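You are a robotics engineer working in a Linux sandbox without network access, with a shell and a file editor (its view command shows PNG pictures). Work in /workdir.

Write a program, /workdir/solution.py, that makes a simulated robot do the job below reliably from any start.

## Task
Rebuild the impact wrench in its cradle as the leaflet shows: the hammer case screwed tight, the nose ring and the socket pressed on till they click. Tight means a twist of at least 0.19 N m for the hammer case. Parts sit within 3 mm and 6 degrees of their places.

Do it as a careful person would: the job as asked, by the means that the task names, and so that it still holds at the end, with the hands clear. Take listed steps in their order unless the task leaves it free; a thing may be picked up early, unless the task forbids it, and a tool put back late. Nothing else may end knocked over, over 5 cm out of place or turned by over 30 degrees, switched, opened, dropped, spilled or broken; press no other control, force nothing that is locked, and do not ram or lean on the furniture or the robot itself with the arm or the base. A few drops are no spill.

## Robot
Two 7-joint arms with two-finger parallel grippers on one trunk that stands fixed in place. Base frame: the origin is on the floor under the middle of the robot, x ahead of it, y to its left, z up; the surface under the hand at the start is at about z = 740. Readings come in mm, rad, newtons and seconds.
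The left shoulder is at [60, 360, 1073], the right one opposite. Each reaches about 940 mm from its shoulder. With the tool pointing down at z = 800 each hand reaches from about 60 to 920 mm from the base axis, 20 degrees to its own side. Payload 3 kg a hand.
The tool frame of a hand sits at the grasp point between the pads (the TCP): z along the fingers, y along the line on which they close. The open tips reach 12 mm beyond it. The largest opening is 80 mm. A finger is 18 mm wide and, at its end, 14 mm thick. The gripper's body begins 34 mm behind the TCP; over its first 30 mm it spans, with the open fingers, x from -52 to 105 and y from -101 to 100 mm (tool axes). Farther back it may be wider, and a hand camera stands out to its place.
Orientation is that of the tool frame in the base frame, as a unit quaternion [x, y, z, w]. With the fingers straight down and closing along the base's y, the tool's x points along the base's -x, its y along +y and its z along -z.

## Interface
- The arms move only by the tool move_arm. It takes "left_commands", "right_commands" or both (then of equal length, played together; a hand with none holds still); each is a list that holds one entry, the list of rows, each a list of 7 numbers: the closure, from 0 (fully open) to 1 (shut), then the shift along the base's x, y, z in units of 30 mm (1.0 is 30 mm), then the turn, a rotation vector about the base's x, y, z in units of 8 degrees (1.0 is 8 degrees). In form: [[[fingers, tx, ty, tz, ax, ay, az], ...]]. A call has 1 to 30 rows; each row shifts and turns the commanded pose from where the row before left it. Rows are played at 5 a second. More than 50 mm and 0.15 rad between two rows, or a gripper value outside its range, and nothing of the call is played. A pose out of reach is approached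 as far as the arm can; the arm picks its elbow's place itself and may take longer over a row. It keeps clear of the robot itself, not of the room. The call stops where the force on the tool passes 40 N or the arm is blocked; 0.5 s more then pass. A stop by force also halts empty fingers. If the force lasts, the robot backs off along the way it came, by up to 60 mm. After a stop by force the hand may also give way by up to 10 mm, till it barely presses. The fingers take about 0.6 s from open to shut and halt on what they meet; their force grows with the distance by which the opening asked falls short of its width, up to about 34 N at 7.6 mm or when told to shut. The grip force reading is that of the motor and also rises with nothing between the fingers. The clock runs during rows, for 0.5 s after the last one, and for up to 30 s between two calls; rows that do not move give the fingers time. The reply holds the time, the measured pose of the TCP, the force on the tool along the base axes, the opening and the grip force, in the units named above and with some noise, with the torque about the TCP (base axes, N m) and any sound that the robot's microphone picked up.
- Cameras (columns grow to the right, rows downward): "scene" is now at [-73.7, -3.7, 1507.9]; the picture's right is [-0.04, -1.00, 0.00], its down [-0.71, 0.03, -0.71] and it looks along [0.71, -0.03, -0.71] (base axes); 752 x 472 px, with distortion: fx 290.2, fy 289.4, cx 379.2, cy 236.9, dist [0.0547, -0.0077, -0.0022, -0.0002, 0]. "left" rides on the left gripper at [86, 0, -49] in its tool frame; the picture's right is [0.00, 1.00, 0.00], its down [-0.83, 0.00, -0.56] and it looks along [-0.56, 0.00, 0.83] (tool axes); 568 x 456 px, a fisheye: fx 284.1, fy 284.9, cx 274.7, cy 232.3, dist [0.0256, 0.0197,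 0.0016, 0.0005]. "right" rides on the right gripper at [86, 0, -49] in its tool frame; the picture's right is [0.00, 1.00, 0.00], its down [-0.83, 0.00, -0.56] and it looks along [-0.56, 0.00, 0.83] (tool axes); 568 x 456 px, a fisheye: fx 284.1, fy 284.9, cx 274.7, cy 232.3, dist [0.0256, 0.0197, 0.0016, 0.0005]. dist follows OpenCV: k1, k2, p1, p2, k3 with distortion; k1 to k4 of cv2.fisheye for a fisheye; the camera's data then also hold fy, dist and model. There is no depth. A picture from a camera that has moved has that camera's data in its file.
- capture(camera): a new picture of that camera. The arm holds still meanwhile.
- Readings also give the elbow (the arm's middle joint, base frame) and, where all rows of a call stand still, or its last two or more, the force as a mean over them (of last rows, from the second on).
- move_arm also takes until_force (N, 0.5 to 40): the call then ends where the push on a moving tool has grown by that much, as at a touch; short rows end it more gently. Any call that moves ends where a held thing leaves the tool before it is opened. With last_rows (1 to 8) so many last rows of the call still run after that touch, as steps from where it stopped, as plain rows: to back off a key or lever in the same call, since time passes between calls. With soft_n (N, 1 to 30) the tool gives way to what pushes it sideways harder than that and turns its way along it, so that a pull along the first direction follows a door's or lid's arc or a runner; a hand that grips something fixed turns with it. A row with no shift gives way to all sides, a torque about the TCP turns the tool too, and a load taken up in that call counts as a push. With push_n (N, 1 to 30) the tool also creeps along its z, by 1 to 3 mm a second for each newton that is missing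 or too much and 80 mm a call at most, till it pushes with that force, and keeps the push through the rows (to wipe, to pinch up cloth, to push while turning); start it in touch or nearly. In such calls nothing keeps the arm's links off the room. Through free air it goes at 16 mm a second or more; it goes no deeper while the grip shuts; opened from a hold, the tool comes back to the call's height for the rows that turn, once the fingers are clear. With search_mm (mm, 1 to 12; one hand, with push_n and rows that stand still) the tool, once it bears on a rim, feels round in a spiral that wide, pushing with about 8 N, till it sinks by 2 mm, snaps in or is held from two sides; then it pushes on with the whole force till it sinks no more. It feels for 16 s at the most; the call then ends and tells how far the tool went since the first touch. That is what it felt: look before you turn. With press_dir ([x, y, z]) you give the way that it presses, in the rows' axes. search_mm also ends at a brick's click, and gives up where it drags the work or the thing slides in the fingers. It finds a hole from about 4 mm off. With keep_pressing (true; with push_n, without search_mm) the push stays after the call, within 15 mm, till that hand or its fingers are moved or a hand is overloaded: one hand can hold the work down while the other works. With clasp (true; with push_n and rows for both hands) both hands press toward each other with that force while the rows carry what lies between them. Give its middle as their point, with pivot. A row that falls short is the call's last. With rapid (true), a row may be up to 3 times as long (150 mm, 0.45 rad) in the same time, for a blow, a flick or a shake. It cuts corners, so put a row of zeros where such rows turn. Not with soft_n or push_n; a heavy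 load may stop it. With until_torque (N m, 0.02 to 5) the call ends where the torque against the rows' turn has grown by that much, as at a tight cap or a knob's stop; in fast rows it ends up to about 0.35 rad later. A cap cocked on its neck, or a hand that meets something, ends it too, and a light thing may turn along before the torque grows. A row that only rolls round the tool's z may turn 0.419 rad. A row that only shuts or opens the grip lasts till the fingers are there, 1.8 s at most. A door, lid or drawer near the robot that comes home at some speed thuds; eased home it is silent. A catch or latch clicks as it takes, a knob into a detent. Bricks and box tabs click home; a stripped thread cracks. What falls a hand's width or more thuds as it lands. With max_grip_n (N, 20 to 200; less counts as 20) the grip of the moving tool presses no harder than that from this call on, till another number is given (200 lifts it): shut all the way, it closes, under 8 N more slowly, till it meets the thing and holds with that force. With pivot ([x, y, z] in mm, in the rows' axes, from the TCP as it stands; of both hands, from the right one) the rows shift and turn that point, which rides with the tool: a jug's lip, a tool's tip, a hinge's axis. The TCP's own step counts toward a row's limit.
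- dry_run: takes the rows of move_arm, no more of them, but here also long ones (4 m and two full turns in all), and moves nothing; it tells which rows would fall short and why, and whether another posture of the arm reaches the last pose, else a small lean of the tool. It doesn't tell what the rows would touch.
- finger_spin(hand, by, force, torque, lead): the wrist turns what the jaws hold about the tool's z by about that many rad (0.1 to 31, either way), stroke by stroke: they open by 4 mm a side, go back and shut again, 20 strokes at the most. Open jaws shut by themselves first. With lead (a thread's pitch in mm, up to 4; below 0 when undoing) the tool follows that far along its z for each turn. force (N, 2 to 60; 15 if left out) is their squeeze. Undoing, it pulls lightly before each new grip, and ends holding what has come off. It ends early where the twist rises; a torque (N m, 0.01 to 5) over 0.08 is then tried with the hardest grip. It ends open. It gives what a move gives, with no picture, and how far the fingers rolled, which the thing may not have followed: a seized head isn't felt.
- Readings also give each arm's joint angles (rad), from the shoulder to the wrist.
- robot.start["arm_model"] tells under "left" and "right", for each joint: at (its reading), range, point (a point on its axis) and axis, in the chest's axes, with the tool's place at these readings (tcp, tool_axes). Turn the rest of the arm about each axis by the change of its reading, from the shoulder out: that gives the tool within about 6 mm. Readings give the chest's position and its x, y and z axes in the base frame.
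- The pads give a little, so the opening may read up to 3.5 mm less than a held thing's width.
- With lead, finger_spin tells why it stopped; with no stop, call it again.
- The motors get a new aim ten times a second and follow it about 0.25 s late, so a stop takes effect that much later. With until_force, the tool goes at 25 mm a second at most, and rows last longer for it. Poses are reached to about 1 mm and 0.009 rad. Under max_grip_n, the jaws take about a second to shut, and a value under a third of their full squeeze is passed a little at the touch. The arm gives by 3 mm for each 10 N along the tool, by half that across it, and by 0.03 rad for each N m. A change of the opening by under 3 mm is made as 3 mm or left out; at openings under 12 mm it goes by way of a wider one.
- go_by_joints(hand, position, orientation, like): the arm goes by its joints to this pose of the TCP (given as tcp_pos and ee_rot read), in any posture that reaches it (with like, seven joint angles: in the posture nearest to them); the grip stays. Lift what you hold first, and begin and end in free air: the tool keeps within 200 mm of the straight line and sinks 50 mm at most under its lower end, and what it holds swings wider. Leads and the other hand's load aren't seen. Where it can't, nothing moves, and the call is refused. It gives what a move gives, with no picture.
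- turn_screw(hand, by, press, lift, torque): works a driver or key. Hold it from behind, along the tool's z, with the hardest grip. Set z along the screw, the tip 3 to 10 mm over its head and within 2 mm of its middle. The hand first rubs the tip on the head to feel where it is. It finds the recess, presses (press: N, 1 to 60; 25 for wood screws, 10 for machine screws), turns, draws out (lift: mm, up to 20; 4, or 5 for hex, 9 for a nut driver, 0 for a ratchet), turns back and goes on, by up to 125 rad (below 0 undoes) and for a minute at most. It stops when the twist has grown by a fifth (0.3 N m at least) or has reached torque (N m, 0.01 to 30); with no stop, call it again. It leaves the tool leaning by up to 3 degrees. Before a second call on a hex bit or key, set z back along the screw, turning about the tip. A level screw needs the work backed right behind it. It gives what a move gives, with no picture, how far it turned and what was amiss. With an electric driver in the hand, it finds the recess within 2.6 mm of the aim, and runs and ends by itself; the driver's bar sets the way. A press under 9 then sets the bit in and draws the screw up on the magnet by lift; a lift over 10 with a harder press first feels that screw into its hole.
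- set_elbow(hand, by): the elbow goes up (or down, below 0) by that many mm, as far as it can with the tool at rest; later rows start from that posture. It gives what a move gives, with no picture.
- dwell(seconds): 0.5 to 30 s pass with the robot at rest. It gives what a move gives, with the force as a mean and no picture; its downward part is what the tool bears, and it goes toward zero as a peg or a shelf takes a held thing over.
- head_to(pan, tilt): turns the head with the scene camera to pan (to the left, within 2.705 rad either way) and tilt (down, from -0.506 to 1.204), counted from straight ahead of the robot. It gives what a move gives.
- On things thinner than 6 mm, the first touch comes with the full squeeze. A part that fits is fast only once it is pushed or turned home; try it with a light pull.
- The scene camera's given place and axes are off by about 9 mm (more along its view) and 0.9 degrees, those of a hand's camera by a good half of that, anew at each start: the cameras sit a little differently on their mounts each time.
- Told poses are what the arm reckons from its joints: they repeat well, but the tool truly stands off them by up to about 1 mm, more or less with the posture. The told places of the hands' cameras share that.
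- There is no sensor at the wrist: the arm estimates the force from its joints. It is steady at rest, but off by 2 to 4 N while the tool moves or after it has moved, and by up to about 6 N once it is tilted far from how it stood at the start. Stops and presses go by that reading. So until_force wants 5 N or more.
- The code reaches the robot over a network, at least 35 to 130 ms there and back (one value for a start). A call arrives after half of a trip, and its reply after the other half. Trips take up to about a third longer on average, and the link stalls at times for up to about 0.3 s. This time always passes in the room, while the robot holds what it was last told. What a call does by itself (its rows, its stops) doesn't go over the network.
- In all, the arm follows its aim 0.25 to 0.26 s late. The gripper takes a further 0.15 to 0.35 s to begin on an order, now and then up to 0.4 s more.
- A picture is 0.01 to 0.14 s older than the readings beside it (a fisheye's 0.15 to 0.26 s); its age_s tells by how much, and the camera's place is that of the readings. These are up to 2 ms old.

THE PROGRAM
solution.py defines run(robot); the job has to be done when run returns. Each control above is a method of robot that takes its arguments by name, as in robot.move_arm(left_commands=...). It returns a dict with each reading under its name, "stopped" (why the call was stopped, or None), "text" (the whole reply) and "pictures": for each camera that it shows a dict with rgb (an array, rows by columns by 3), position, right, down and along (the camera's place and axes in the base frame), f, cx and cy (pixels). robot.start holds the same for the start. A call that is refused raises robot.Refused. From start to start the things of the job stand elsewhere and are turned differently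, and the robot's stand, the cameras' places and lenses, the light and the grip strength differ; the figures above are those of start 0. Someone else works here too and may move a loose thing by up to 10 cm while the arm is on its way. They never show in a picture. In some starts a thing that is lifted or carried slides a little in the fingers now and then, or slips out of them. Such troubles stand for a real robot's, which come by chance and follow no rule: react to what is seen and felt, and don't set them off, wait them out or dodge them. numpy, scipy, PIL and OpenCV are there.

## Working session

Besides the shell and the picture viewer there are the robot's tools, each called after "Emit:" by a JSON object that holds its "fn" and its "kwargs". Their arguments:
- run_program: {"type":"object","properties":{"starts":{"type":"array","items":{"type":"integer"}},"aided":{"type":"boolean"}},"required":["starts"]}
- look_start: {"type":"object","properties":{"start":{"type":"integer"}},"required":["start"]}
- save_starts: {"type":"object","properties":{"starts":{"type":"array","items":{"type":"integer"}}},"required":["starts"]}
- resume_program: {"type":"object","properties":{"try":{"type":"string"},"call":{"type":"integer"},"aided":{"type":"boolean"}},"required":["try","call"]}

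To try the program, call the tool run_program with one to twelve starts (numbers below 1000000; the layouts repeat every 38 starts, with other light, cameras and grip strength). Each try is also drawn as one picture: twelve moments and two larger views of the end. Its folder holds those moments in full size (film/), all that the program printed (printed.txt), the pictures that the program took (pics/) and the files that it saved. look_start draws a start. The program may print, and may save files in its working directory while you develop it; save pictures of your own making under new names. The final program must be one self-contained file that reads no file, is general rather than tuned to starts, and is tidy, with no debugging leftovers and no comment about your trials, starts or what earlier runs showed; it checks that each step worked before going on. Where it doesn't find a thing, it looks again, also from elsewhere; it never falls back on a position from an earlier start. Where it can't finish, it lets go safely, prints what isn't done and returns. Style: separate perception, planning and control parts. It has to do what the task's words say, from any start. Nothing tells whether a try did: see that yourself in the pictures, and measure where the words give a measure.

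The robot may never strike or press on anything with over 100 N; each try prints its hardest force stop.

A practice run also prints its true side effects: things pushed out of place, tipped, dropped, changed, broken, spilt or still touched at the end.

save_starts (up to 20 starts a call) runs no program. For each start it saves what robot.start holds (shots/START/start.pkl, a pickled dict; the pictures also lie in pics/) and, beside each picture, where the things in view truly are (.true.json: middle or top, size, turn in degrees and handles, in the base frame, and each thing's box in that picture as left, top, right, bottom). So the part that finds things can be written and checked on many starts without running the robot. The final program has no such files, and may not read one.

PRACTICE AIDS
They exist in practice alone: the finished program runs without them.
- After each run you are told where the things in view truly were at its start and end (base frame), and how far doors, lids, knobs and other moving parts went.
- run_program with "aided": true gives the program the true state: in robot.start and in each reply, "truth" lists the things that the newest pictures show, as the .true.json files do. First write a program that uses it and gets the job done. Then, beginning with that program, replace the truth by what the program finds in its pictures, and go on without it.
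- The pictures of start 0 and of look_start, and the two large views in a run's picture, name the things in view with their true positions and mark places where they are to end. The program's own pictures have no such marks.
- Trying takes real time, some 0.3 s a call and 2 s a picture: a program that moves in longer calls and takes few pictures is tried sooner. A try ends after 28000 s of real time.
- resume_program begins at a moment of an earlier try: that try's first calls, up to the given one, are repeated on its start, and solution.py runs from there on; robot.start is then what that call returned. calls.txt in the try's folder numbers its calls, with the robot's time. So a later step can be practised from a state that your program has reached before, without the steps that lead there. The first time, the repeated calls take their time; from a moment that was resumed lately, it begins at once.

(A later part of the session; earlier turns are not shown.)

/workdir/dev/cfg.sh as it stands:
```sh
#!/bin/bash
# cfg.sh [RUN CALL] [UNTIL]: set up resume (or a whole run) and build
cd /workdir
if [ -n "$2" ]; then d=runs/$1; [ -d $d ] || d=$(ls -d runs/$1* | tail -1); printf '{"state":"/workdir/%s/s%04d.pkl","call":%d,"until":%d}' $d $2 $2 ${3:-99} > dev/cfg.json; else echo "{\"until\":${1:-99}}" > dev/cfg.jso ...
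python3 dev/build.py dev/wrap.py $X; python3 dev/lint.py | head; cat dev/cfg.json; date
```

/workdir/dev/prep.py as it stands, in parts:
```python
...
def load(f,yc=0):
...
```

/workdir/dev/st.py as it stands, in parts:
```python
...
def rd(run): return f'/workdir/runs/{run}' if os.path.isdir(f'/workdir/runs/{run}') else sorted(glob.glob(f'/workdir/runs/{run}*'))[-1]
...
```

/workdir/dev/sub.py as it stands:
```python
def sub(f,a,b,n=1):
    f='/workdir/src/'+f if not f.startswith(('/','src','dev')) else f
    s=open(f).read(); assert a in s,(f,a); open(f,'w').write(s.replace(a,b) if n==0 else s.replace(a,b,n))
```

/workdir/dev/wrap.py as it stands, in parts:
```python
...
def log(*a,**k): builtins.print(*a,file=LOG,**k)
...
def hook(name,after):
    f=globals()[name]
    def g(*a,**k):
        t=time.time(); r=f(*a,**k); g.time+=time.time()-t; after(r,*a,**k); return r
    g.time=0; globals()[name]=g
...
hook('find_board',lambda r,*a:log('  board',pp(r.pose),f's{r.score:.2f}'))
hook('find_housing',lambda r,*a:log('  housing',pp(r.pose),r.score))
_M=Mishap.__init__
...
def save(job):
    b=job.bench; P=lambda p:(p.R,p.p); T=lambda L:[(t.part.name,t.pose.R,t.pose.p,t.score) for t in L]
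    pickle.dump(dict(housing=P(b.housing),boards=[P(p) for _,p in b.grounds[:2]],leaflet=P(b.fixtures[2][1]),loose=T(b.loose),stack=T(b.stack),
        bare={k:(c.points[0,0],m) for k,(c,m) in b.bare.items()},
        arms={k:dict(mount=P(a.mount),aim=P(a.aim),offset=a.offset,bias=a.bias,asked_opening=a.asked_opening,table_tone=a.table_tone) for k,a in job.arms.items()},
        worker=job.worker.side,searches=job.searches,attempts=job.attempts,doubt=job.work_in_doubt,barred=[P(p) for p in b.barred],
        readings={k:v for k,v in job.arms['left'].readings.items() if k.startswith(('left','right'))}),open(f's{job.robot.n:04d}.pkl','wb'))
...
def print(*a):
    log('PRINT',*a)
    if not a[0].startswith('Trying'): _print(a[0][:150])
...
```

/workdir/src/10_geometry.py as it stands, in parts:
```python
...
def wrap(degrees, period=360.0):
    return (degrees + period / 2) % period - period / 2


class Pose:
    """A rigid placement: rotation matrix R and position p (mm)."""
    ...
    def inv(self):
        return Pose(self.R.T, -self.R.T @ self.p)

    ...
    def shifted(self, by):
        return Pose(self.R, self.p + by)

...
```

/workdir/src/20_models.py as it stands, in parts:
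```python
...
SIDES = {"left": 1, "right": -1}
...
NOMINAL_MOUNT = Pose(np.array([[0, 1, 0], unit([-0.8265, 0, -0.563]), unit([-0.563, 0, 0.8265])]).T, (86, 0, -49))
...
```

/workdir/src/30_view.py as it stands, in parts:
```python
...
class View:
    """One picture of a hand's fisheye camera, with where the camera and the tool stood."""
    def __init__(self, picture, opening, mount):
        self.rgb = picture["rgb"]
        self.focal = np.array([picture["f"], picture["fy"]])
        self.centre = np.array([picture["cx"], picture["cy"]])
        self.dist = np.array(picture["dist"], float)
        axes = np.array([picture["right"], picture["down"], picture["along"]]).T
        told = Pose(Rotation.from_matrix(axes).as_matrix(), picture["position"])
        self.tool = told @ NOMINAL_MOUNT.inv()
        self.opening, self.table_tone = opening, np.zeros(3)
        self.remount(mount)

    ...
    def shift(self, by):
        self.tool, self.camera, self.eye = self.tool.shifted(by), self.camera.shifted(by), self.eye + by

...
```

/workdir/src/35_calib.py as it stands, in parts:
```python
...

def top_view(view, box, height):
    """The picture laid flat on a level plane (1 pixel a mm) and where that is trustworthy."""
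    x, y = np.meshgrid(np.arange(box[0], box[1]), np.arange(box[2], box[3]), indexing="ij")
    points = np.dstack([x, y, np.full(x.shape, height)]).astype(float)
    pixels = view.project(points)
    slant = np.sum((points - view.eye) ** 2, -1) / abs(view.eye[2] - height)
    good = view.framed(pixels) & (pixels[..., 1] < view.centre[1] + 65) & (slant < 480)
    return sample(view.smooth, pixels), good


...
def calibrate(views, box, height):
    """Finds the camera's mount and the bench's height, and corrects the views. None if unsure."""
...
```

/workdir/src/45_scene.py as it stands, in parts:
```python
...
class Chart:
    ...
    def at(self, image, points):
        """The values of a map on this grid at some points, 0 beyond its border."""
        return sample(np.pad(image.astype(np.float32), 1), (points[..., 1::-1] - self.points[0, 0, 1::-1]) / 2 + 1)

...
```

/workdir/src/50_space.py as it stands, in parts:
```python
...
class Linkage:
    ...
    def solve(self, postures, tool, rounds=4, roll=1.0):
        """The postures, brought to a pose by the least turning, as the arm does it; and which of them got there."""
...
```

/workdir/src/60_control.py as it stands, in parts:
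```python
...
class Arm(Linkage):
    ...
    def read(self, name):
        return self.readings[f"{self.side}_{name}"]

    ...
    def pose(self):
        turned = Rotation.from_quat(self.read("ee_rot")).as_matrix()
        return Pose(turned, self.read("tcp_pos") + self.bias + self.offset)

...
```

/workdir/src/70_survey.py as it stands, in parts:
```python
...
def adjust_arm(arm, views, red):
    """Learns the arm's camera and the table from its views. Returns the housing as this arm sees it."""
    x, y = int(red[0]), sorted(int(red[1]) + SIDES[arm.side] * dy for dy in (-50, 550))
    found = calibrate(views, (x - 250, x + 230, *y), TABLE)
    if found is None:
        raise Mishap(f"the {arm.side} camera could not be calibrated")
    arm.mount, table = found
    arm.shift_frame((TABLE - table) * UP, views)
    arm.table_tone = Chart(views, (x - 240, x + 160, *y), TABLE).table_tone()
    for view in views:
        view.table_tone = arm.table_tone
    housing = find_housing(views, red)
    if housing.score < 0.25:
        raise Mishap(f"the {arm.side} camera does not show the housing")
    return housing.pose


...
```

View /workdir/pics/a.png

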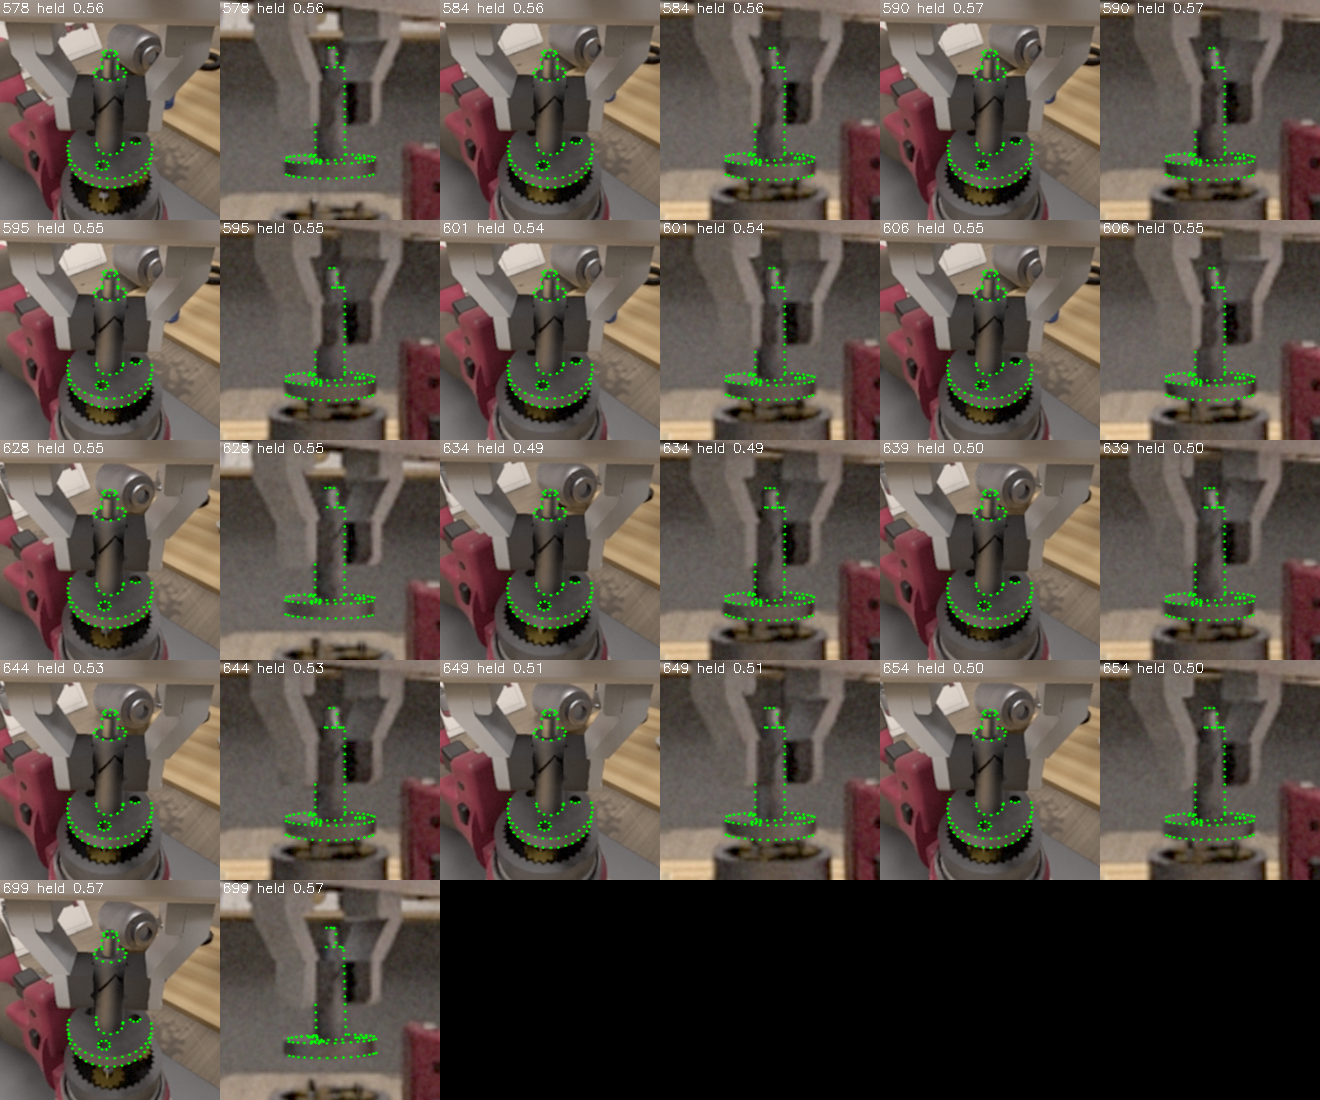

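```bash
cd /workdir && cat src/60_control.py; awk '/^   #576 /,/^   #593 /' runs/032_start20/log.txt | cut -c1-150
```

```text
# ======================================================================
# Control
# ======================================================================

class Mishap(Exception):
    """Something did not go as planned, but the step may be tried anew."""


class Refusal(Mishap):
    """A move could not even be begun."""


class GiveUp(Exception):
    """The job cannot be finished."""


class Arm(Linkage):
    """One arm with its gripper and camera. Poses are in the bench's frame, offset from the arm's own."""

    def __init__(self, robot, side, readings):
        super().__init__(side, readings["arm_model"][side], readings["chest position"])
        self.robot, self.readings = robot, readings
        self.mount, self.table_tone = NOMINAL_MOUNT, np.zeros(3)
        self.offset, self.bias = np.zeros(3), np.zeros(3)
        self.asked_opening, self.load, self.drift, self.heard_click = 80.0, None, np.zeros(3), False
        self.aim = self.pose

    def read(self, name):
        return self.readings[f"{self.side}_{name}"]

    @property
    def pose(self):
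        turned = Rotation.from_quat(self.read("ee_rot")).as_matrix()
        return Pose(turned, self.read("tcp_pos") + self.bias + self.offset)

    @property
    def posture(self):
        return np.array(self.read("joint angles"))

    @property
    def opening(self):
        return float(self.read("gripper_width"))

    @property
    def hand(self):
        """The gripper as solids."""
        return [(fingers(round(self.opening)), self.pose), (PALM, self.pose)]

    @property
    def riders(self):
        """Points all over the hand and its load, in the tool's frame."""
        front = self.load.pose(self.load.part.shape.coarse_skin) if self.load else fingers(round(self.asked_opening)).skin
        return np.vstack([PALM.coarse_skin, fingers(round(self.opening)).skin, front])

    @property
    def clearance(self):
        return 18 if self.load else 12

    def shift_frame(self, by, views):
        self.offset, self.aim = self.offset + by, self.aim.shifted(by)
        for view in views:
            view.shift(by)

    def call(self, control, **arguments):
        try:
            return getattr(self.robot, control)(**arguments)
        except self.robot.Refused as refusal:
            raise Refusal(f"the robot refused a call ({refusal})") from refusal

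    def rows(self, path, pace=45.0, still=0):
        """The rows that lead from the present aim through these poses, pace mm a row at most."""
        rows, start, closure = [], self.aim, 1 - self.asked_opening / 80
        for goal in path:
            shift, spin = goal.p - start.p, Rotation.from_matrix(goal.R @ start.R.T).as_rotvec()
            n = int(np.ceil(max(np.linalg.norm(shift) / pace, np.linalg.norm(spin) / min(0.14, pace / 100), 1e-6)))
            rows += [[closure, *(shift / 30 / n), *(spin / np.radians(8) / n)]] * n
            start = goal
        return [[float(x) for x in row] for row in rows + [[closure, 0, 0, 0, 0, 0, 0]] * still]

    def note(self, reply, aim=None):
        """Takes in a reply and tells whether the tool got to the aim, which is kept close to the reading."""
        self.readings.update({key: value for key, value in reply.items() if key != "pictures"})
        self.heard_click |= any(sound in str(reply.get("heard")) for sound in ("snap", "click"))
        self.aim = pose = self.pose
        if aim is None or reply["stopped"]:
            return False
        short, askew = aim.p - pose.p, Rotation.from_matrix(aim.R @ pose.R.T).magnitude()
        self.aim = Pose(aim.R if askew < 0.007 else pose.R, pose.p + np.clip(short, -0.6, 0.6))
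        return np.linalg.norm(short) < 6 and askew < 0.04

    def move(self, *path, pace=45.0, still=0, **options):
        """Goes through the poses. True if the tool arrived without a stop."""
        rows = self.rows(path, pace, still)
        for first in range(0, len(rows), 30):
            reply = self.call("move_arm", **{f"{self.side}_commands": [rows[first:first + 30]]}, **options)
            if reply["stopped"]:
                break
        return self.note(reply, path[-1] if path else self.aim)

    def travel(self, route):
        """Follows a route and comes to rest. True if the tool arrived."""
        if route is None:
            raise Refusal("there is no way")
        if not route.stops:
            return self.move(*route.path, still=4)
        top, goal = route.path
        return self.move(top, still=1) and all(self.swing_to(*stop) for stop in route.stops) and self.move(goal, still=4)

    def swing_to(self, goal, posture):
        reply = self.call("go_by_joints", hand=self.side, position=(goal.p - self.bias - self.offset).tolist(),
                          orientation=Rotation.from_matrix(goal.R).as_quat().tolist(), like=posture.tolist())
        return self.note(reply, goal)

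    def settle(self, goal, pace=6.0):
        """Goes to a pose close by as exactly as the arm can."""
        for leeway in (0.65, 0.8, np.inf):
            arrived = self.move(goal, pace=pace, still=3)
            if not arrived or np.abs(goal.p - self.pose.p)[:2].max() < leeway:
                return arrived
            self.aim = Pose(self.aim.R, self.pose.p)

    def sink(self, depth, force):
        """Goes slowly straight down, until the push has grown by the force."""
        self.move(self.aim.shifted(-depth * UP), pace=1.3, still=2, until_force=force)

    def back_off(self, way):
        self.move(self.aim.shifted(-way * self.aim.axis), pace=10, still=4)

    def set_opening(self, width):
        """Sets the opening that the next rows ask for."""
        self.asked_opening = float(np.clip(width, 0, 80))

    def open_to(self, width):
        self.set_opening(width)
        self.move(still=4)

    def grip(self, load):
        """Shuts the fingers on a thing, whose pose is given in the tool's frame."""
        self.load, self.heard_click = load, False
        self.set_opening(load.part.waist[0] - load.part.squeeze)
        if not self.move(still=4):
            self.move(self.aim.shifted(0.8 * UP), still=4)
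        self.check_load()

    def check_load(self):
        if self.load and not -5 < self.opening - self.load.part.waist[0] < 2:
            name, self.load = self.load.part.name, None
            self.open_to(min(self.opening + 10, 80))
            raise Mishap(f"the fingers do not hold the {name}")

    def let_go(self, way):
        self.open_to(self.load.part.waist[0] + 6)
        self.load = None
        self.back_off(way)

    def spin(self, angle, torque, pitch):
        """Screws what stands between the fingers. True if it bears the torque and hardly turns any more."""
        reply = self.call("finger_spin", hand=self.side, by=angle, force=15, torque=torque if angle > 0 else 2 * torque,
                          lead=float(np.copysign(pitch, angle)))
        self.note(reply)
        self.set_opening(self.opening)
        return "rose to the torque" in str(reply["stopped"]) and abs(reply["fingers rolled"]) < 1

    def look(self):
        """A picture; the camera's told place also refines the reading of the tool's."""
        view = View(self.call("capture", camera=self.side)["pictures"][self.side], self.opening, self.mount)
        view.table_tone = self.table_tone
        view.shift(self.offset)
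        change = view.tool.p - self.pose.p
        if np.linalg.norm(self.bias + change) < 2.5:
            self.bias, self.aim = self.bias + 0.3 * change, self.aim.shifted(0.3 * change)
        return view


def move_together(arms, goals, still=0):
    """Moves the arms at once."""
    count = max(len(arm.rows([goal])) for arm, goal in zip(arms, goals)) + still
    rows = [arm.rows([goal], still=count - len(arm.rows([goal]))) for arm, goal in zip(arms, goals)]
    for first in range(0, count, 30):
        reply = arms[0].call("move_arm", **{f"{arm.side}_commands": [own[first:first + 30]]
                                            for arm, own in zip(arms, rows)})
        if reply["stopped"]:
            break
    for arm, goal in zip(arms, goals):
        arm.note(reply, goal)
   #576 move_a l23  [667.1  -0.9 878.1] F[-1.2  1.6  0.6] w11.2 E210,1260 q0.1,0.9  
     reg [-0.15  1.37 -0.74] s0.52
     reg [-0.1  -0.16 -0.56] s0.52
  held cam sha [667.44  -0.41 847.14] t0.5@134 y-118.7 s0.56
     slid [ 0.76  0.03 -0.07] [ 0.04 -0.63  0.62]
   #579 move_a l5  [666.8  -3.2 866.7] F[-1.5  0.4  0.4] w11.2 E206,1254 q0.1,0.9  
   #580 move_a l4  [667.8  -2.2 867.5] F[-1.6  0.7 -1.2] w11.2 E206,1254 q0.1,0.9  
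   #581 move_a l11 {'until_force': 6} [667.6  -1.8 864.4] F[-1.6  0.1  0.8] w11.2 E206,1252 q0.1,0.9 stopped in row 6 (left hand): touch 
   #582 move_a l6  [668.1  -2.3 869.1] F[-0.9  0.3  0. ] w11.2 E208,1254 q0.1,0.9  
     reg [-0.03  1.62 -0.78] s0.55
     reg [-0.02 -0.13 -0.45] s0.52
  held cam sha [667.8   -1.68 838.07] t0.5@37 y-118.4 s0.56
     slid [ 0.41  0.03 -0.28] [0.12 0.04 0.3 ]
   #585 move_a l4  [668.1  -3.5 867.5] F[-0.8  1.1 -0.2] w11.2 E207,1252 q0.1,0.9  
   #586 move_a l4  [667.   -2.7 867. ] F[ 0.   1.  -0.1] w11.2 E206,1254 q0.1,0.9  
   #587 move_a l11 {'until_force': 6} [667.4  -2.2 861.3] F[-0.4  0.1  2.7] w11.2 E206,1251 q0.1,0.9 stopped in row 8 (left hand): touch 
   #588 move_a l6  [668.   -3.5 869. ] F[-1.   0.7 -0.2] w11.2 E208,1254 q0.1,0.9  
     reg [-0.04  1.44 -0.72] s0.54
     reg [ 0.03 -0.11 -0.4 ] s0.52
  held cam sha [667.92  -2.58 838.08] t0.3@104 y-118.5 s0.57
     slid [ 0.04  0.01 -0.01] [-0.  -0.   0.1]
   #591 move_a l4  [668.2  -2.7 867.4] F[-1.1  0.1 -0.2] w11.2 E206,1253 q0.1,0.9  
   #592 move_a l11 {'until_force': 6} [667.8  -2.6 864.8] F[-1.7  1.3  1. ] w11.2 E206,1252 q0.1,0.9 stopped in row 6 (left hand): touch 
   #593 move_a l6  [668.7  -2.6 868.8] F[-0.3  1.1 -1.1] w11.2 E207,1253 q0.1,0.9  
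```

```bash
cd /workdir/dev && grep -n "NOMINAL_MOUNT" ../src/*.py; cat > t46.py <<'E'
from st import *
for s in sorted(int(os.path.basename(d)) for d in glob.glob('/workdir/shots/*')):
    d=pickle.load(open(f'/workdir/shots/{s}/start.pkl','rb')); out=[]
    for side in SIDES:
        p=d['pictures'][side]; cam=Pose(Rotation.from_matrix(np.array([p['right'],p['down'],p['along']]).T).as_matrix(),p['position'])
        tool=Pose(Rotation.from_quat(d[side+'_ee_rot']).as_matrix(),d[side+'_tcp_pos']); m=tool.inv()@cam
        out+=[m.p-NOMINAL_MOUNT.p,np.degrees(Rotation.from_matrix(m.R@NOMINAL_MOUNT.R.T).as_rotvec())]
    print(s,*out,p['f'],d['pictures']['scene']['f'])
print(d['text'][:1500]); print(d.keys())
E
python3 t46.py
```

```text
../src/20_models.py:10:NOMINAL_MOUNT = Pose(np.array([[0, 1, 0], unit([-0.8265, 0, -0.563]), unit([-0.563, 0, 0.8265])]).T, (86, 0, -49))
../src/30_view.py:15:        self.tool = told @ NOMINAL_MOUNT.inv()
../src/35_calib.py:124:    mount, _, _ = adjust_bundle(views, matches, NOMINAL_MOUNT, (6, 6, 0.1))
../src/50_space.py:16:    return Pose(R, point - R @ NOMINAL_MOUNT.p)
../src/55_plan.py:191:        eye = tool(NOMINAL_MOUNT.p)
../src/60_control.py:23:        self.mount, self.table_tone = NOMINAL_MOUNT, np.zeros(3)
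../src/70_survey.py:20:    red = red_middle([View(pictures[arm.side], 80, NOMINAL_MOUNT) for arm in arms])
0 [-0.2   0.77  0.1 ] [-0.05  0.    0.04] [ 0.6   0.57 -1.  ] [-0.   -0.02  0.08] 284.1 290.2
1 [0.8 0.1 0.2] [0.   0.03 0.03] [ 0.3 -0.7 -0.3] [ 0.   -0.02  0.08] 284.1 368.3
2 [-0.5 -0.2  0.1] [-0.1   0.05 -0.02] [-0.6  0.9  0.1] [-0.11 -0.   -0.01] 284.1 276.0
3 [-0.4 -0.6  0.1] [ 0.04  0.03 -0.06] [-0.6   0.7  -0.77] [ 0.04  0.11 -0.07] 284.1 368.3
4 [-0.1   0.67  0.03] [0.08 0.13 0.07] [ 0.5  0.1 -0.4] [0.06 0.05 0.  ] 284.1 327.9
5 [0.2 0.4 0. ] [ 0.06  0.09 -0.03] [ 0.6 -0.4 -0.5] [ 0.08  0.1  -0.03] 284.1 345.1
6 [ 0.  -0.6  0.1] [-0.07 -0.03 -0.05] [-0.5  0.3 -0.4] [-0.05 -0.01 -0.01] 284.1 349.6
7 [ 0.7 -0.4 -0.2] [-0.01  0.09 -0.02] [-0.4  -0.77 -0.77] [ 0.    0.1  -0.03] 284.1 340.9
8 [-0.3 -0.6  0.1] [-0.03 -0.02  0.02] [-0.7   0.47 -0.8 ] [0.02 0.02 0.1 ] 284.1 301.3
9 [ 0.3 -0.2  0.2] [ 0.01  0.14 -0.01] [-0.3 -0.3 -0.5] [-0.    0.12 -0.  ] 284.1 281.5
10 [0.3  0.47 0.2 ] [-0.04  0.02 -0.03] [ 0.6  -0.23 -0.8 ] [-0.01  0.02  0.03] 284.1 343.0
11 [-0.   -0.77  0.  ] [ 0.15  0.14 -0.08] [-0.9  -0.13 -0.8 ] [0.12 0.12 0.04] 284.1 367.0
12 [ 0.2  -0.66  0.17] [0.07 0.03 0.19] [-0.4 -0.7 -0.7] [0.01 0.12 0.07] 284.1 320.7
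13 [ 0.1 -0.5  0.2] [ 0.02  0.05 -0.02] [-0.8  -0.33 -0.9 ] [0.02 0.05 0.06] 284.1 363.7
14 [ 0.3  -0.4   0.17] [0.1  0.04 0.05] [-0.3  -0.63 -0.8 ] [0.09 0.09 0.  ] 284.1 303.5
15 [-0.1 -0.6 -0.1] [ 0.    0.07 -0.03] [-0.4  -0.17 -0.77] [ 0.07  0.04 -0.03] 284.1 382.3
16 [-0.4  0.5  0.2] [ 0.03 -0.02 -0.04] [ 0.5  0.4 -1. ] [ 0.01 -0.01  0.  ] 284.1 331.0
17 [-0.8  -0.03  0.27] [ 0.03 -0.07  0.09] [-0.2  0.8 -0.9] [ 0.02 -0.05  0.04] 284.1 306.5
18 [ 0.1  -0.43  0.3 ] [0.06 0.1  0.05] [-0.5 -0.1 -1. ] [ 0.09  0.03 -0.03] 284.1 382.6
19 [-0.5  0.7  0. ] [-0.03  0.1   0.19] [ 0.6   0.6  -0.43] [-0.06  0.    0.15] 284.1 380.0
20 [-1.7 -0.7  2.9] [-0.01  0.01 -0.1 ] [-0.6  -0.13 -0.5 ] [-0.01  0.01 -0.01] 284.1 278.9
21 [-0.7  -0.36 -0.13] [-0.06  0.03  0.08] [-0.6  0.7 -0.6] [0.01 0.03 0.02] 284.1 373.1
22 [-0.7  0.1  0.2] [-0.04 -0.02 -0.09] [-0.1   0.64 -0.77] [-0.04  0.08 -0.01] 284.1 307.1
23 [ 0.2  -0.43  0.1 ] [0.05 0.1  0.04] [-0.5 -0.5 -0.8] [ 0.05  0.03 -0.01] 284.1 342.8
24 [-1.  0.  0.] [-0.03  0.01  0.01] [-0.4  0.4 -0.7] [-0.03 -0.02 -0.01] 284.1 386.5
25 [ 0.6  -0.53  0.3 ] [0.02 0.02 0.06] [-0.4  -0.83 -0.8 ] [-0.01  0.06 -0.03] 284.1 324.3
26 [0.5 0.4 0. ] [-0.04 -0.   -0.08] [ 0.6 -0.8 -0.7] [-0.03  0.03 -0.02] 284.1 304.2
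27 [-0.3  0.7  0.2] [-0.06  0.13 -0.01] [ 0.5   0.57 -0.8 ] [-0.04  0.12  0.09] 284.1 325.0
28 [ 0.2   0.37 -0.13] [-0.08 -0.    0.01] [ 0.6 -0.2 -0.8] [-0.1   0.04 -0.02] 284.1 349.8
29 [0.3 0.8 0.4] [ 0.05  0.04 -0.02] [ 0.6   0.07 -0.7 ] [0.03 0.06 0.08] 284.1 315.5
30 [-0.5  0.   0.2] [ 0.   -0.08 -0.03] [-0.1   0.57 -0.6 ] [ 0.02 -0.06  0.07] 284.1 360.9
31 [-0.3  -0.33  0.  ] [ 0.06 -0.04 -0.03] [-0.1   1.07 -0.7 ] [ 0.04 -0.03  0.06] 284.1 292.3
32 [0.4  0.7  0.07] [ 0.05  0.01 -0.03] [ 0.7  0.2 -0.8] [0.04 0.08 0.01] 284.1 342.9
33 [0.6 0.5 0.2] [ 0.   -0.04  0.06] [ 1.   0.1 -1. ] [-0.   -0.02  0.06] 284.1 340.9
34 [-0.2  -0.43  0.1 ] [0.01 0.1  0.04] [-0.9 -0.2 -0.9] [ 0.03  0.07 -0.03] 284.1 312.6
35 [0.1 0.3 0.1] [0.12 0.02 0.08] [ 0.5 -0.3 -0.5] [0.11 0.06 0.06] 284.1 317.9
36 [-0.5  -0.23  0.2 ] [-0.02  0.08 -0.04] [-0.2   0.57 -0.1 ] [-0.01  0.05 -0.02] 284.1 355.9
37 [-0.7   0.07 -0.1 ] [ 0.02 -0.07  0.03] [-0.6  0.8 -0.7] [-0.02 -0.04  0.01] 284.1 374.4
38 [0.5  0.33 0.3 ] [-0.1   0.02 -0.11] [ 0.6 -0.1 -0.8] [-0.1   0.1  -0.04] 284.1 333.7
39 [-0.5  0.5  0.3] [ 0.04  0.03 -0.  ] [ 0.5   0.77 -0.6 ] [0.06 0.05 0.06] 284.1 331.3
clock: 0.0
left_tcp_pos: [648.6, 227.3, 1065.6]
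left_ee_rot: [0.0, 1.0, 0.0, 0.0]
left_contact_force: [0.0, 0.0, 0.0]
left_moment: [0.0, 0.0, 0.0]
left_gripper_width: 80.0
left_grip_force: 0.0
left_joint angles: [0.127, 0.173, 0.101, 1.862, -0.019, 1.108, 0.236]
left_elbow: [192.8, 335.0, 1370.0]
right_tcp_pos: [613.2, -236.5, 1071.2]
right_ee_rot: [-0.001, 1.0, 0.0, 0.0]
right_contact_force: [0.0, 0.0, 0.0]
right_moment: [0.0, 0.0, 0.0]
right_gripper_width: 80.0
right_grip_force: 0.1
right_joint angles: [0.134, 0.058, 0.086, 1.998, -0.005, 1.087, 0.223]
right_elbow: [158.0, -339.1, 1384.0]
chest position: [-0.1, -0.0, 1073.0]
chest axes: [[1.0, 0.0004, 0.0], [-0.0004, 1.0, 0.0], [0.0, 0.0, 1.0]]
head pan, tilt: [0.063, 0.817]
dict_keys(['stopped', 'text', 'clock', 'left_tcp_pos', 'left_ee_rot', 'left_contact_force', 'left_moment', 'left_gripper_width', 'left_grip_force', 'left_joint angles', 'left_elbow', 'right_tcp_pos', 'right_ee_rot', 'right_contact_force', 'right_moment', 'right_gripper_width', 'right_grip_force', 'right_joint angles', 'right_elbow', 'chest position', 'chest axes', 'head pan, tilt', 'pictures', 'arm_model'])
```

```bash
cd /workdir/dev && head -5 ../runs/032_start20/calls.txt; cat > t47.py <<'E'
from st import *
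import re
def diffs(run):
    last={}; at={}
    for l in open(rd(run)+'/log.txt'):
        m=re.match(r'   #(\d+) \S+ ([lr])\d+ .*?\[ *([-\d.]+) +([-\d.]+) +([-\d.]+) *\] F',l)
        if m: at[int(m[1])]=(m[2],np.array([float(x) for x in m.groups()[2:]]))
    out={'left':[],'right':[]}
    for f in sorted(glob.glob(rd(run)+'/pics/*_[lr]*.json')):
        b=os.path.basename(f)[:-5]; n,side=b.split('_'); n=int(n)
        if n-1 in at and at[n-1][0]==side[0]:
            p=json.load(open(f)); cam=Pose(Rotation.from_matrix(np.array([p['right'],p['down'],p['along']]).T).as_matrix(),p['position'])
            t=cam@NOMINAL_MOUNT.inv(); out[side].append((n,t,t.p-at[n-1][1]))
    return out
if __name__=='__main__':
  for run in sys.argv[1:]:
    for side,L in diffs(run).items():
        if len(L)<5: continue
        A=np.vstack([np.c_[np.eye(3),t.R] for n,t,d in L]); b=np.concatenate([d for n,t,d in L])
        x=np.linalg.solve(A.T@A+.01*np.eye(6),A.T@b); r=(b-A@x).reshape(-1,3)
        print(run,side,len(L),'base',x[:3],'tool',x[3:],'res',r.std(0),'max',abs(r).max())
E
python3 t47.py 032_start20 030_start9 032_start16 030_start6 032_start14 032_start27 030_start12
```

```text
1 2.8 s move_arm
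2 2.9 s capture
3 2.9 s capture
4 5.7 s move_arm
5 5.7 s capture
032_start20 left 179 base [-23.39  64.58 305.46] tool [-46.49  -2.65 290.78] res [ 70.14 246.56  59.77] max 532.162596568842
030_start9 left 33 base [18.06 94.79 77.27] tool [-10.68 -13.91  61.5 ] res [ 91.06 167.06  64.62] max 308.1714899911229
030_start9 right 51 base [  8.89 -66.61 -27.31] tool [-28.76 -16.32 -33.02] res [ 97.91 198.58  82.42] max 400.73675537905774
032_start16 left 30 base [-13.82  48.84  -8.93] tool [-10.53  29.75 -34.22] res [107.62 221.01  73.05] max 409.1154001231396
032_start16 right 25 base [  2.65 -90.44 -65.83] tool [-65.19  24.46 -56.6 ] res [ 82.53 166.52  76.84] max 311.5688078478443
030_start6 left 27 base [41.11 70.48 40.72] tool [  9.51 -19.04  43.18] res [ 81.99 179.05  41.01] max 437.02935260138906
030_start6 right 34 base [ -62.07 -107.51  130.  ] tool [-76.64 -17.66 151.3 ] res [115.45 168.35  74.04] max 360.03234020921815
032_start14 left 34 base [  1.88  45.21 -69.91] tool [ 23.07  22.6  -73.58] res [ 82.3  171.05  40.83] max 461.66933950639077
032_start14 right 40 base [-36.43 -38.11 110.85] tool [ 17.13 -35.58  94.92] res [128.32 193.05  91.11] max 491.88004913125775
032_start27 left 26 base [-42.72  28.9   32.81] tool [-17.95  23.16  28.78] res [ 82.83 179.21  41.12] max 381.114362365532
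032_start27 right 48 base [ 23.92 -45.66  97.57] tool [-6.23 18.87 94.67] res [ 72.05 136.67  67.78] max 364.2745960006314
030_start12 left 30 base [-15.09  78.1  387.29] tool [  1.18  28.41 384.74] res [107.75 195.01  39.86] max 431.2077994013051
030_start12 right 31 base [-31.33 -59.63 197.08] tool [-13.54 -29.52 211.93] res [134.8  215.31  71.68] max 490.6453938235037
```

```bash
cd /workdir/dev && python3 - <<'E'
from sub import sub
sub('t47.py',"""    for f in sorted(glob.glob(rd(run)+'/pics/*_[lr]*.json')):
        b=os.path.basename(f)[:-5]; n,side=b.split('_'); n=int(n)
""","""    caps=[int(l.split()[0]) for l in open(rd(run)+'/calls.txt') if 'capture' in l]
    for n,f in zip(caps,sorted(glob.glob(rd(run)+'/pics/*_[lr]*.json'),key=lambda f:int(os.path.basename(f).split('_')[0]))[2:]):
        b=os.path.basename(f)[:-5]; _,side=b.split('_')
""")
E
cat sub.py | head; python3 t47.py 032_start20 030_start9 032_start16 030_start6 032_start14 032_start27 030_start12
```

```text
def sub(f,a,b,n=1):
    f='/workdir/src/'+f if not f.startswith(('/','src','dev')) else f
    s=open(f).read(); assert a in s,(f,a); open(f,'w').write(s.replace(a,b) if n==0 else s.replace(a,b,n))
032_start20 left 179 base [-23.39  64.58 305.46] tool [-46.49  -2.65 290.78] res [ 70.14 246.56  59.77] max 532.162596568842
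030_start9 left 33 base [18.06 94.79 77.27] tool [-10.68 -13.91  61.5 ] res [ 91.06 167.06  64.62] max 308.1714899911229
030_start9 right 51 base [  8.89 -66.61 -27.31] tool [-28.76 -16.32 -33.02] res [ 97.91 198.58  82.42] max 400.73675537905774
032_start16 left 30 base [-13.82  48.84  -8.93] tool [-10.53  29.75 -34.22] res [107.62 221.01  73.05] max 409.1154001231396
032_start16 right 25 base [  2.65 -90.44 -65.83] tool [-65.19  24.46 -56.6 ] res [ 82.53 166.52  76.84] max 311.5688078478443
030_start6 left 27 base [41.11 70.48 40.72] tool [  9.51 -19.04  43.18] res [ 81.99 179.05  41.01] max 437.02935260138906
030_start6 right 34 base [ -62.07 -107.51  130.  ] tool [-76.64 -17.66 151.3 ] res [115.45 168.35  74.04] max 360.03234020921815
032_start14 left 34 base [  1.88  45.21 -69.91] tool [ 23.07  22.6  -73.58] res [ 82.3  171.05  40.83] max 461.66933950639077
032_start14 right 40 base [-36.43 -38.11 110.85] tool [ 17.13 -35.58  94.92] res [128.32 193.05  91.11] max 491.88004913125775
032_start27 left 26 base [-42.72  28.9   32.81] tool [-17.95  23.16  28.78] res [ 82.83 179.21  41.12] max 381.114362365532
032_start27 right 48 base [ 23.92 -45.66  97.57] tool [-6.23 18.87 94.67] res [ 72.05 136.67  67.78] max 364.2745960006314
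030_start12 left 30 base [-15.09  78.1  387.29] tool [  1.18  28.41 384.74] res [107.75 195.01  39.86] max 431.2077994013051
030_start12 right 31 base [-31.33 -59.63 197.08] tool [-13.54 -29.52 211.93] res [134.8  215.31  71.68] max 490.6453938235037Traceback (most recent call last):
  File "<stdin>", line 2, in <module>
  File "/workdir/dev/sub.py", line 3, in sub
    s=open(f).read(); assert a in s,(f,a); open(f,'w').write(s.replace(a,b) if n==0 else s.replace(a,b,n))
      ~~~~^^^
FileNotFoundError: [Errno 2] No such file or directory: '/workdir/src/t47.py'
```

```bash
cd /workdir/dev && python3 - <<'E'
from sub import sub
sub('/workdir/dev/t47.py',"""    for f in sorted(glob.glob(rd(run)+'/pics/*_[lr]*.json')):
        b=os.path.basename(f)[:-5]; n,side=b.split('_'); n=int(n)
""","""    caps=[int(l.split()[0]) for l in open(rd(run)+'/calls.txt') if 'capture' in l]
    for n,f in zip(caps,sorted(glob.glob(rd(run)+'/pics/*_[lr]*.json'),key=lambda f:int(os.path.basename(f).split('_')[0]))[2:]):
        b=os.path.basename(f)[:-5]; _,side=b.split('_')
""")
E
ls ../runs/032_start20/pics/*.json | wc -l; grep -c capture ../runs/032_start20/calls.txt; python3 t47.py 032_start20 030_start9 032_start16 030_start6 032_start14 032_start27 030_start12 | cut -c1-150
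```

```text
484
481
032_start20 left 337 base [-0.24 -0.54  0.1 ] tool [-1.84  0.12  2.97] res [0.15 0.15 0.16] max 0.556426128902284
030_start9 left 70 base [-0.49 -0.14  0.07] tool [ 0.05 -0.1   0.26] res [0.17 0.15 0.17] max 0.5354968161562933
030_start9 right 91 base [ 0.03 -0.55  0.56] tool [ 0.04 -0.08  0.17] res [0.16 0.16 0.16] max 0.4890417718994667
032_start16 left 72 base [0.52 0.54 0.05] tool [0.05 0.   0.12] res [0.16 0.15 0.16] max 0.4501901490987138
032_start16 right 42 base [-0.5   0.64  0.99] tool [0.02 0.03 0.15] res [0.18 0.15 0.17] max 0.40543107335855655
030_start6 left 55 base [ 0.21 -0.38 -0.01] tool [ 0.03 -0.01  0.18] res [0.17 0.17 0.18] max 0.48605522521558964
030_start6 right 57 base [0.53 0.08 0.68] tool [0.02 0.01 0.22] res [0.12 0.15 0.17] max 0.6594684458770517
032_start14 left 64 base [-0.41 -0.46  0.08] tool [ 0.02 -0.04  0.22] res [0.17 0.18 0.17] max 0.49714542438944276
032_start14 right 61 base [ 0.3  -0.61  0.79] tool [ 0.02 -0.05  0.3 ] res [0.13 0.17 0.15] max 0.49256964092294775
032_start27 left 60 base [ 0.11  0.74 -0.22] tool [0.03 0.01 0.04] res [0.14 0.16 0.13] max 0.41743915712344526
032_start27 right 83 base [-0.81  0.4   0.88] tool [-0.01 -0.08  0.07] res [0.14 0.16 0.16] max 0.5243217947723429
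030_start12 left 55 base [-0.44 -0.57  0.09] tool [ 0.07 -0.2   0.24] res [0.14 0.16 0.16] max 0.38292053054494446
030_start12 right 46 base [ 0.53 -0.56  0.81] tool [ 0.08 -0.16  0.1 ] res [0.13 0.14 0.15] max 0.32902705672432864
```

```bash
cd /workdir && rm -rf src_bak6 && cp -r src src_bak6 && cd dev && python3 - <<'E'
from sub import sub
sub('60_control.py',"""        self.offset, self.bias = np.zeros(3), np.zeros(3)
""","""        self.offset, self.bias, self.told_shift = np.zeros((3, 3))
""")
sub('60_control.py',"""    def call(self, control, **arguments):""","""    def align_readings(self, views):
        \"\"\"Makes the readings of the tool and the told places of its camera agree.\"\"\"
        told_shift, bias = reading_errors(views)
        for view in views:
            view.shift(view.tool.R @ (self.told_shift - told_shift))
        self.aim, self.bias, self.told_shift = self.aim.shifted(bias - self.bias), bias, told_shift

    def call(self, control, **arguments):""")
sub('60_control.py',"""        \"\"\"A picture; the camera's told place also refines the reading of the tool's.\"\"\"
        view = View(self.call("capture", camera=self.side)["pictures"][self.side], self.opening, self.mount)
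        view.table_tone = self.table_tone
        view.shift(self.offset)
        change = view.tool.p - self.pose.p
        if np.linalg.norm(self.bias + change) < 2.5:
            self.bias, self.aim = self.bias + 0.3 * change, self.aim.shifted(0.3 * change)
        return view
""","""        view = View(self.call("capture", camera=self.side)["pictures"][self.side], self.opening, self.mount)
        view.table_tone, view.misfit = self.table_tone, view.tool.p - self.read("tcp_pos")
        view.shift(self.offset - view.tool.R @ self.told_shift)
        return view
""")
sub('30_view.py',"""        self.opening, self.table_tone = opening, np.zeros(3)
""","""        self.opening, self.table_tone, self.misfit = opening, np.zeros(3), np.zeros(3)
""")
sub('35_calib.py',"""def top_view(view, box, height):""","""def reading_errors(views):
    \"\"\"Splits the views' misfits with the tool's readings into a shift that turns with the tool and a fixed one.\"\"\"
    rows = np.vstack([np.c_[view.tool.R @ NOMINAL_MOUNT.R, np.eye(3)] for view in views])
    misfits, slack = np.concatenate([view.misfit for view in views]), np.array([0.3, 0.3, 3, 0.7, 0.7, 0.7])
    found = np.linalg.solve(rows.T @ rows + np.diag((0.16 / slack) ** 2), rows.T @ misfits)
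    return NOMINAL_MOUNT.R @ found[:3], found[3:]


def top_view(view, box, height):""")
sub('70_survey.py',"""    found = calibrate(views,""","""    arm.align_readings(views)
    found = calibrate(views,""")
sub('/workdir/dev/wrap.py',"bias=a.bias,","bias=a.bias,told_shift=a.told_shift,")
sub('/workdir/dev/wrap.py',"hook('find_housing'","hook('reading_errors',lambda r,*a:log('  readings',*r))\nhook('find_housing'")
E
cat > t48.py <<'E'
from t47 import *
import types
for run in sys.argv[1:]:
    for side,L in diffs(run).items():
        V=[types.SimpleNamespace(tool=t,misfit=d) for n,t,d in L]
        if len(V)>20: print(run,side,*reading_errors(V[:10]),'all',*reading_errors(V), [n for n,_,_ in L[:10]][-1])
E
python3 t48.py 032_start20 030_start9 032_start16 030_start6 032_start14 032_start27 030_start12 | grep left; cd .. && dev/cfg.sh
```

```text
032_start20 left [-1.81  0.06  3.32] [-0.19 -0.45  0.48] all [-1.84  0.12  2.97] [-0.24 -0.54  0.09] 29
030_start9 left [ 0.07 -0.06  0.17] [-0.48 -0.23 -0.02] all [ 0.05 -0.1   0.24] [-0.49 -0.14  0.05] 29
032_start16 left [ 0.03 -0.03  0.  ] [ 0.53  0.57 -0.07] all [0.05 0.   0.09] [0.52 0.54 0.03] 29
030_start6 left [-0.   -0.01  0.38] [ 0.15 -0.33  0.16] all [ 0.03 -0.01  0.15] [ 0.21 -0.38 -0.04] 29
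032_start14 left [ 0.09  0.07 -0.07] [-0.34 -0.54 -0.2 ] all [ 0.02 -0.04  0.22] [-0.41 -0.46  0.07] 29
032_start27 left [ 0.06 -0.06  0.47] [0.08 0.75 0.18] all [0.03 0.01 0.04] [ 0.11  0.74 -0.22] 29
030_start12 left [-0.02 -0.17 -0.08] [-0.49 -0.55 -0.25] all [ 0.07 -0.2   0.22] [-0.44 -0.57  0.06] 29
attr? self DIRECTIONS 738
attr? self DIRECTIONS 751
attr? seen append 845
attr? self SIZE 1387
attr? self SIZE 1394
attr? self BELLY 1482
attr? self DIRECTIONS 751
attr? self CORNER 1394
attr? self DIRECTIONS 739
{"until":99}
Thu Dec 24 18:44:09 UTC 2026
```

```bash
cd /workdir/dev && python3 - <<'E'
from sub import sub
sub('20_models.py',"(86, 0, -49))","(86, 0, -48.8))")
sub('35_calib.py',"[0.3, 0.3, 3, 0.7, 0.7, 0.7]","[0.1, 0.1, 3, 0.7, 0.7, 0.7]")
E
python3 t48.py 032_start20 030_start9 032_start16 030_start6 032_start14 032_start27 030_start12 | grep left; cd .. && dev/cfg.sh | grep -v attr; df -h /workdir | tail -1; du -sh runs
```

```text
032_start20 left [-1.84  0.04  2.84] [-0.18 -0.44  0.2 ] all [-1.84  0.12  2.76] [-0.24 -0.54  0.08] 29
030_start9 left [ 0.07 -0.04 -0.06] [-0.49 -0.23 -0.05] all [ 0.05 -0.09  0.01] [-0.5  -0.14  0.02] 29
032_start16 left [ 0.04 -0.02 -0.08] [0.53 0.56 0.05] all [ 0.05  0.   -0.08] [0.52 0.54 0.06] 29
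030_start6 left [-0.01 -0.01  0.08] [ 0.15 -0.33  0.06] all [ 0.03 -0.01 -0.03] [ 0.21 -0.38 -0.02] 29
032_start14 left [ 0.1   0.06 -0.16] [-0.34 -0.54 -0.09] all [ 0.02 -0.04  0.01] [-0.41 -0.46  0.07] 29
032_start27 left [ 0.04 -0.05  0.05] [ 0.08  0.74 -0.03] all [ 0.03  0.01 -0.13] [ 0.11  0.74 -0.19] 29
030_start12 left [-0.   -0.13 -0.06] [-0.5  -0.57 -0.03] all [ 0.06 -0.19 -0.01] [-0.44 -0.57  0.04] 29
{"until":99}
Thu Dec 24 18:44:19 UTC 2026
/dev/vda        252G  6.6G   75G   9% /
5.0G	runs
```

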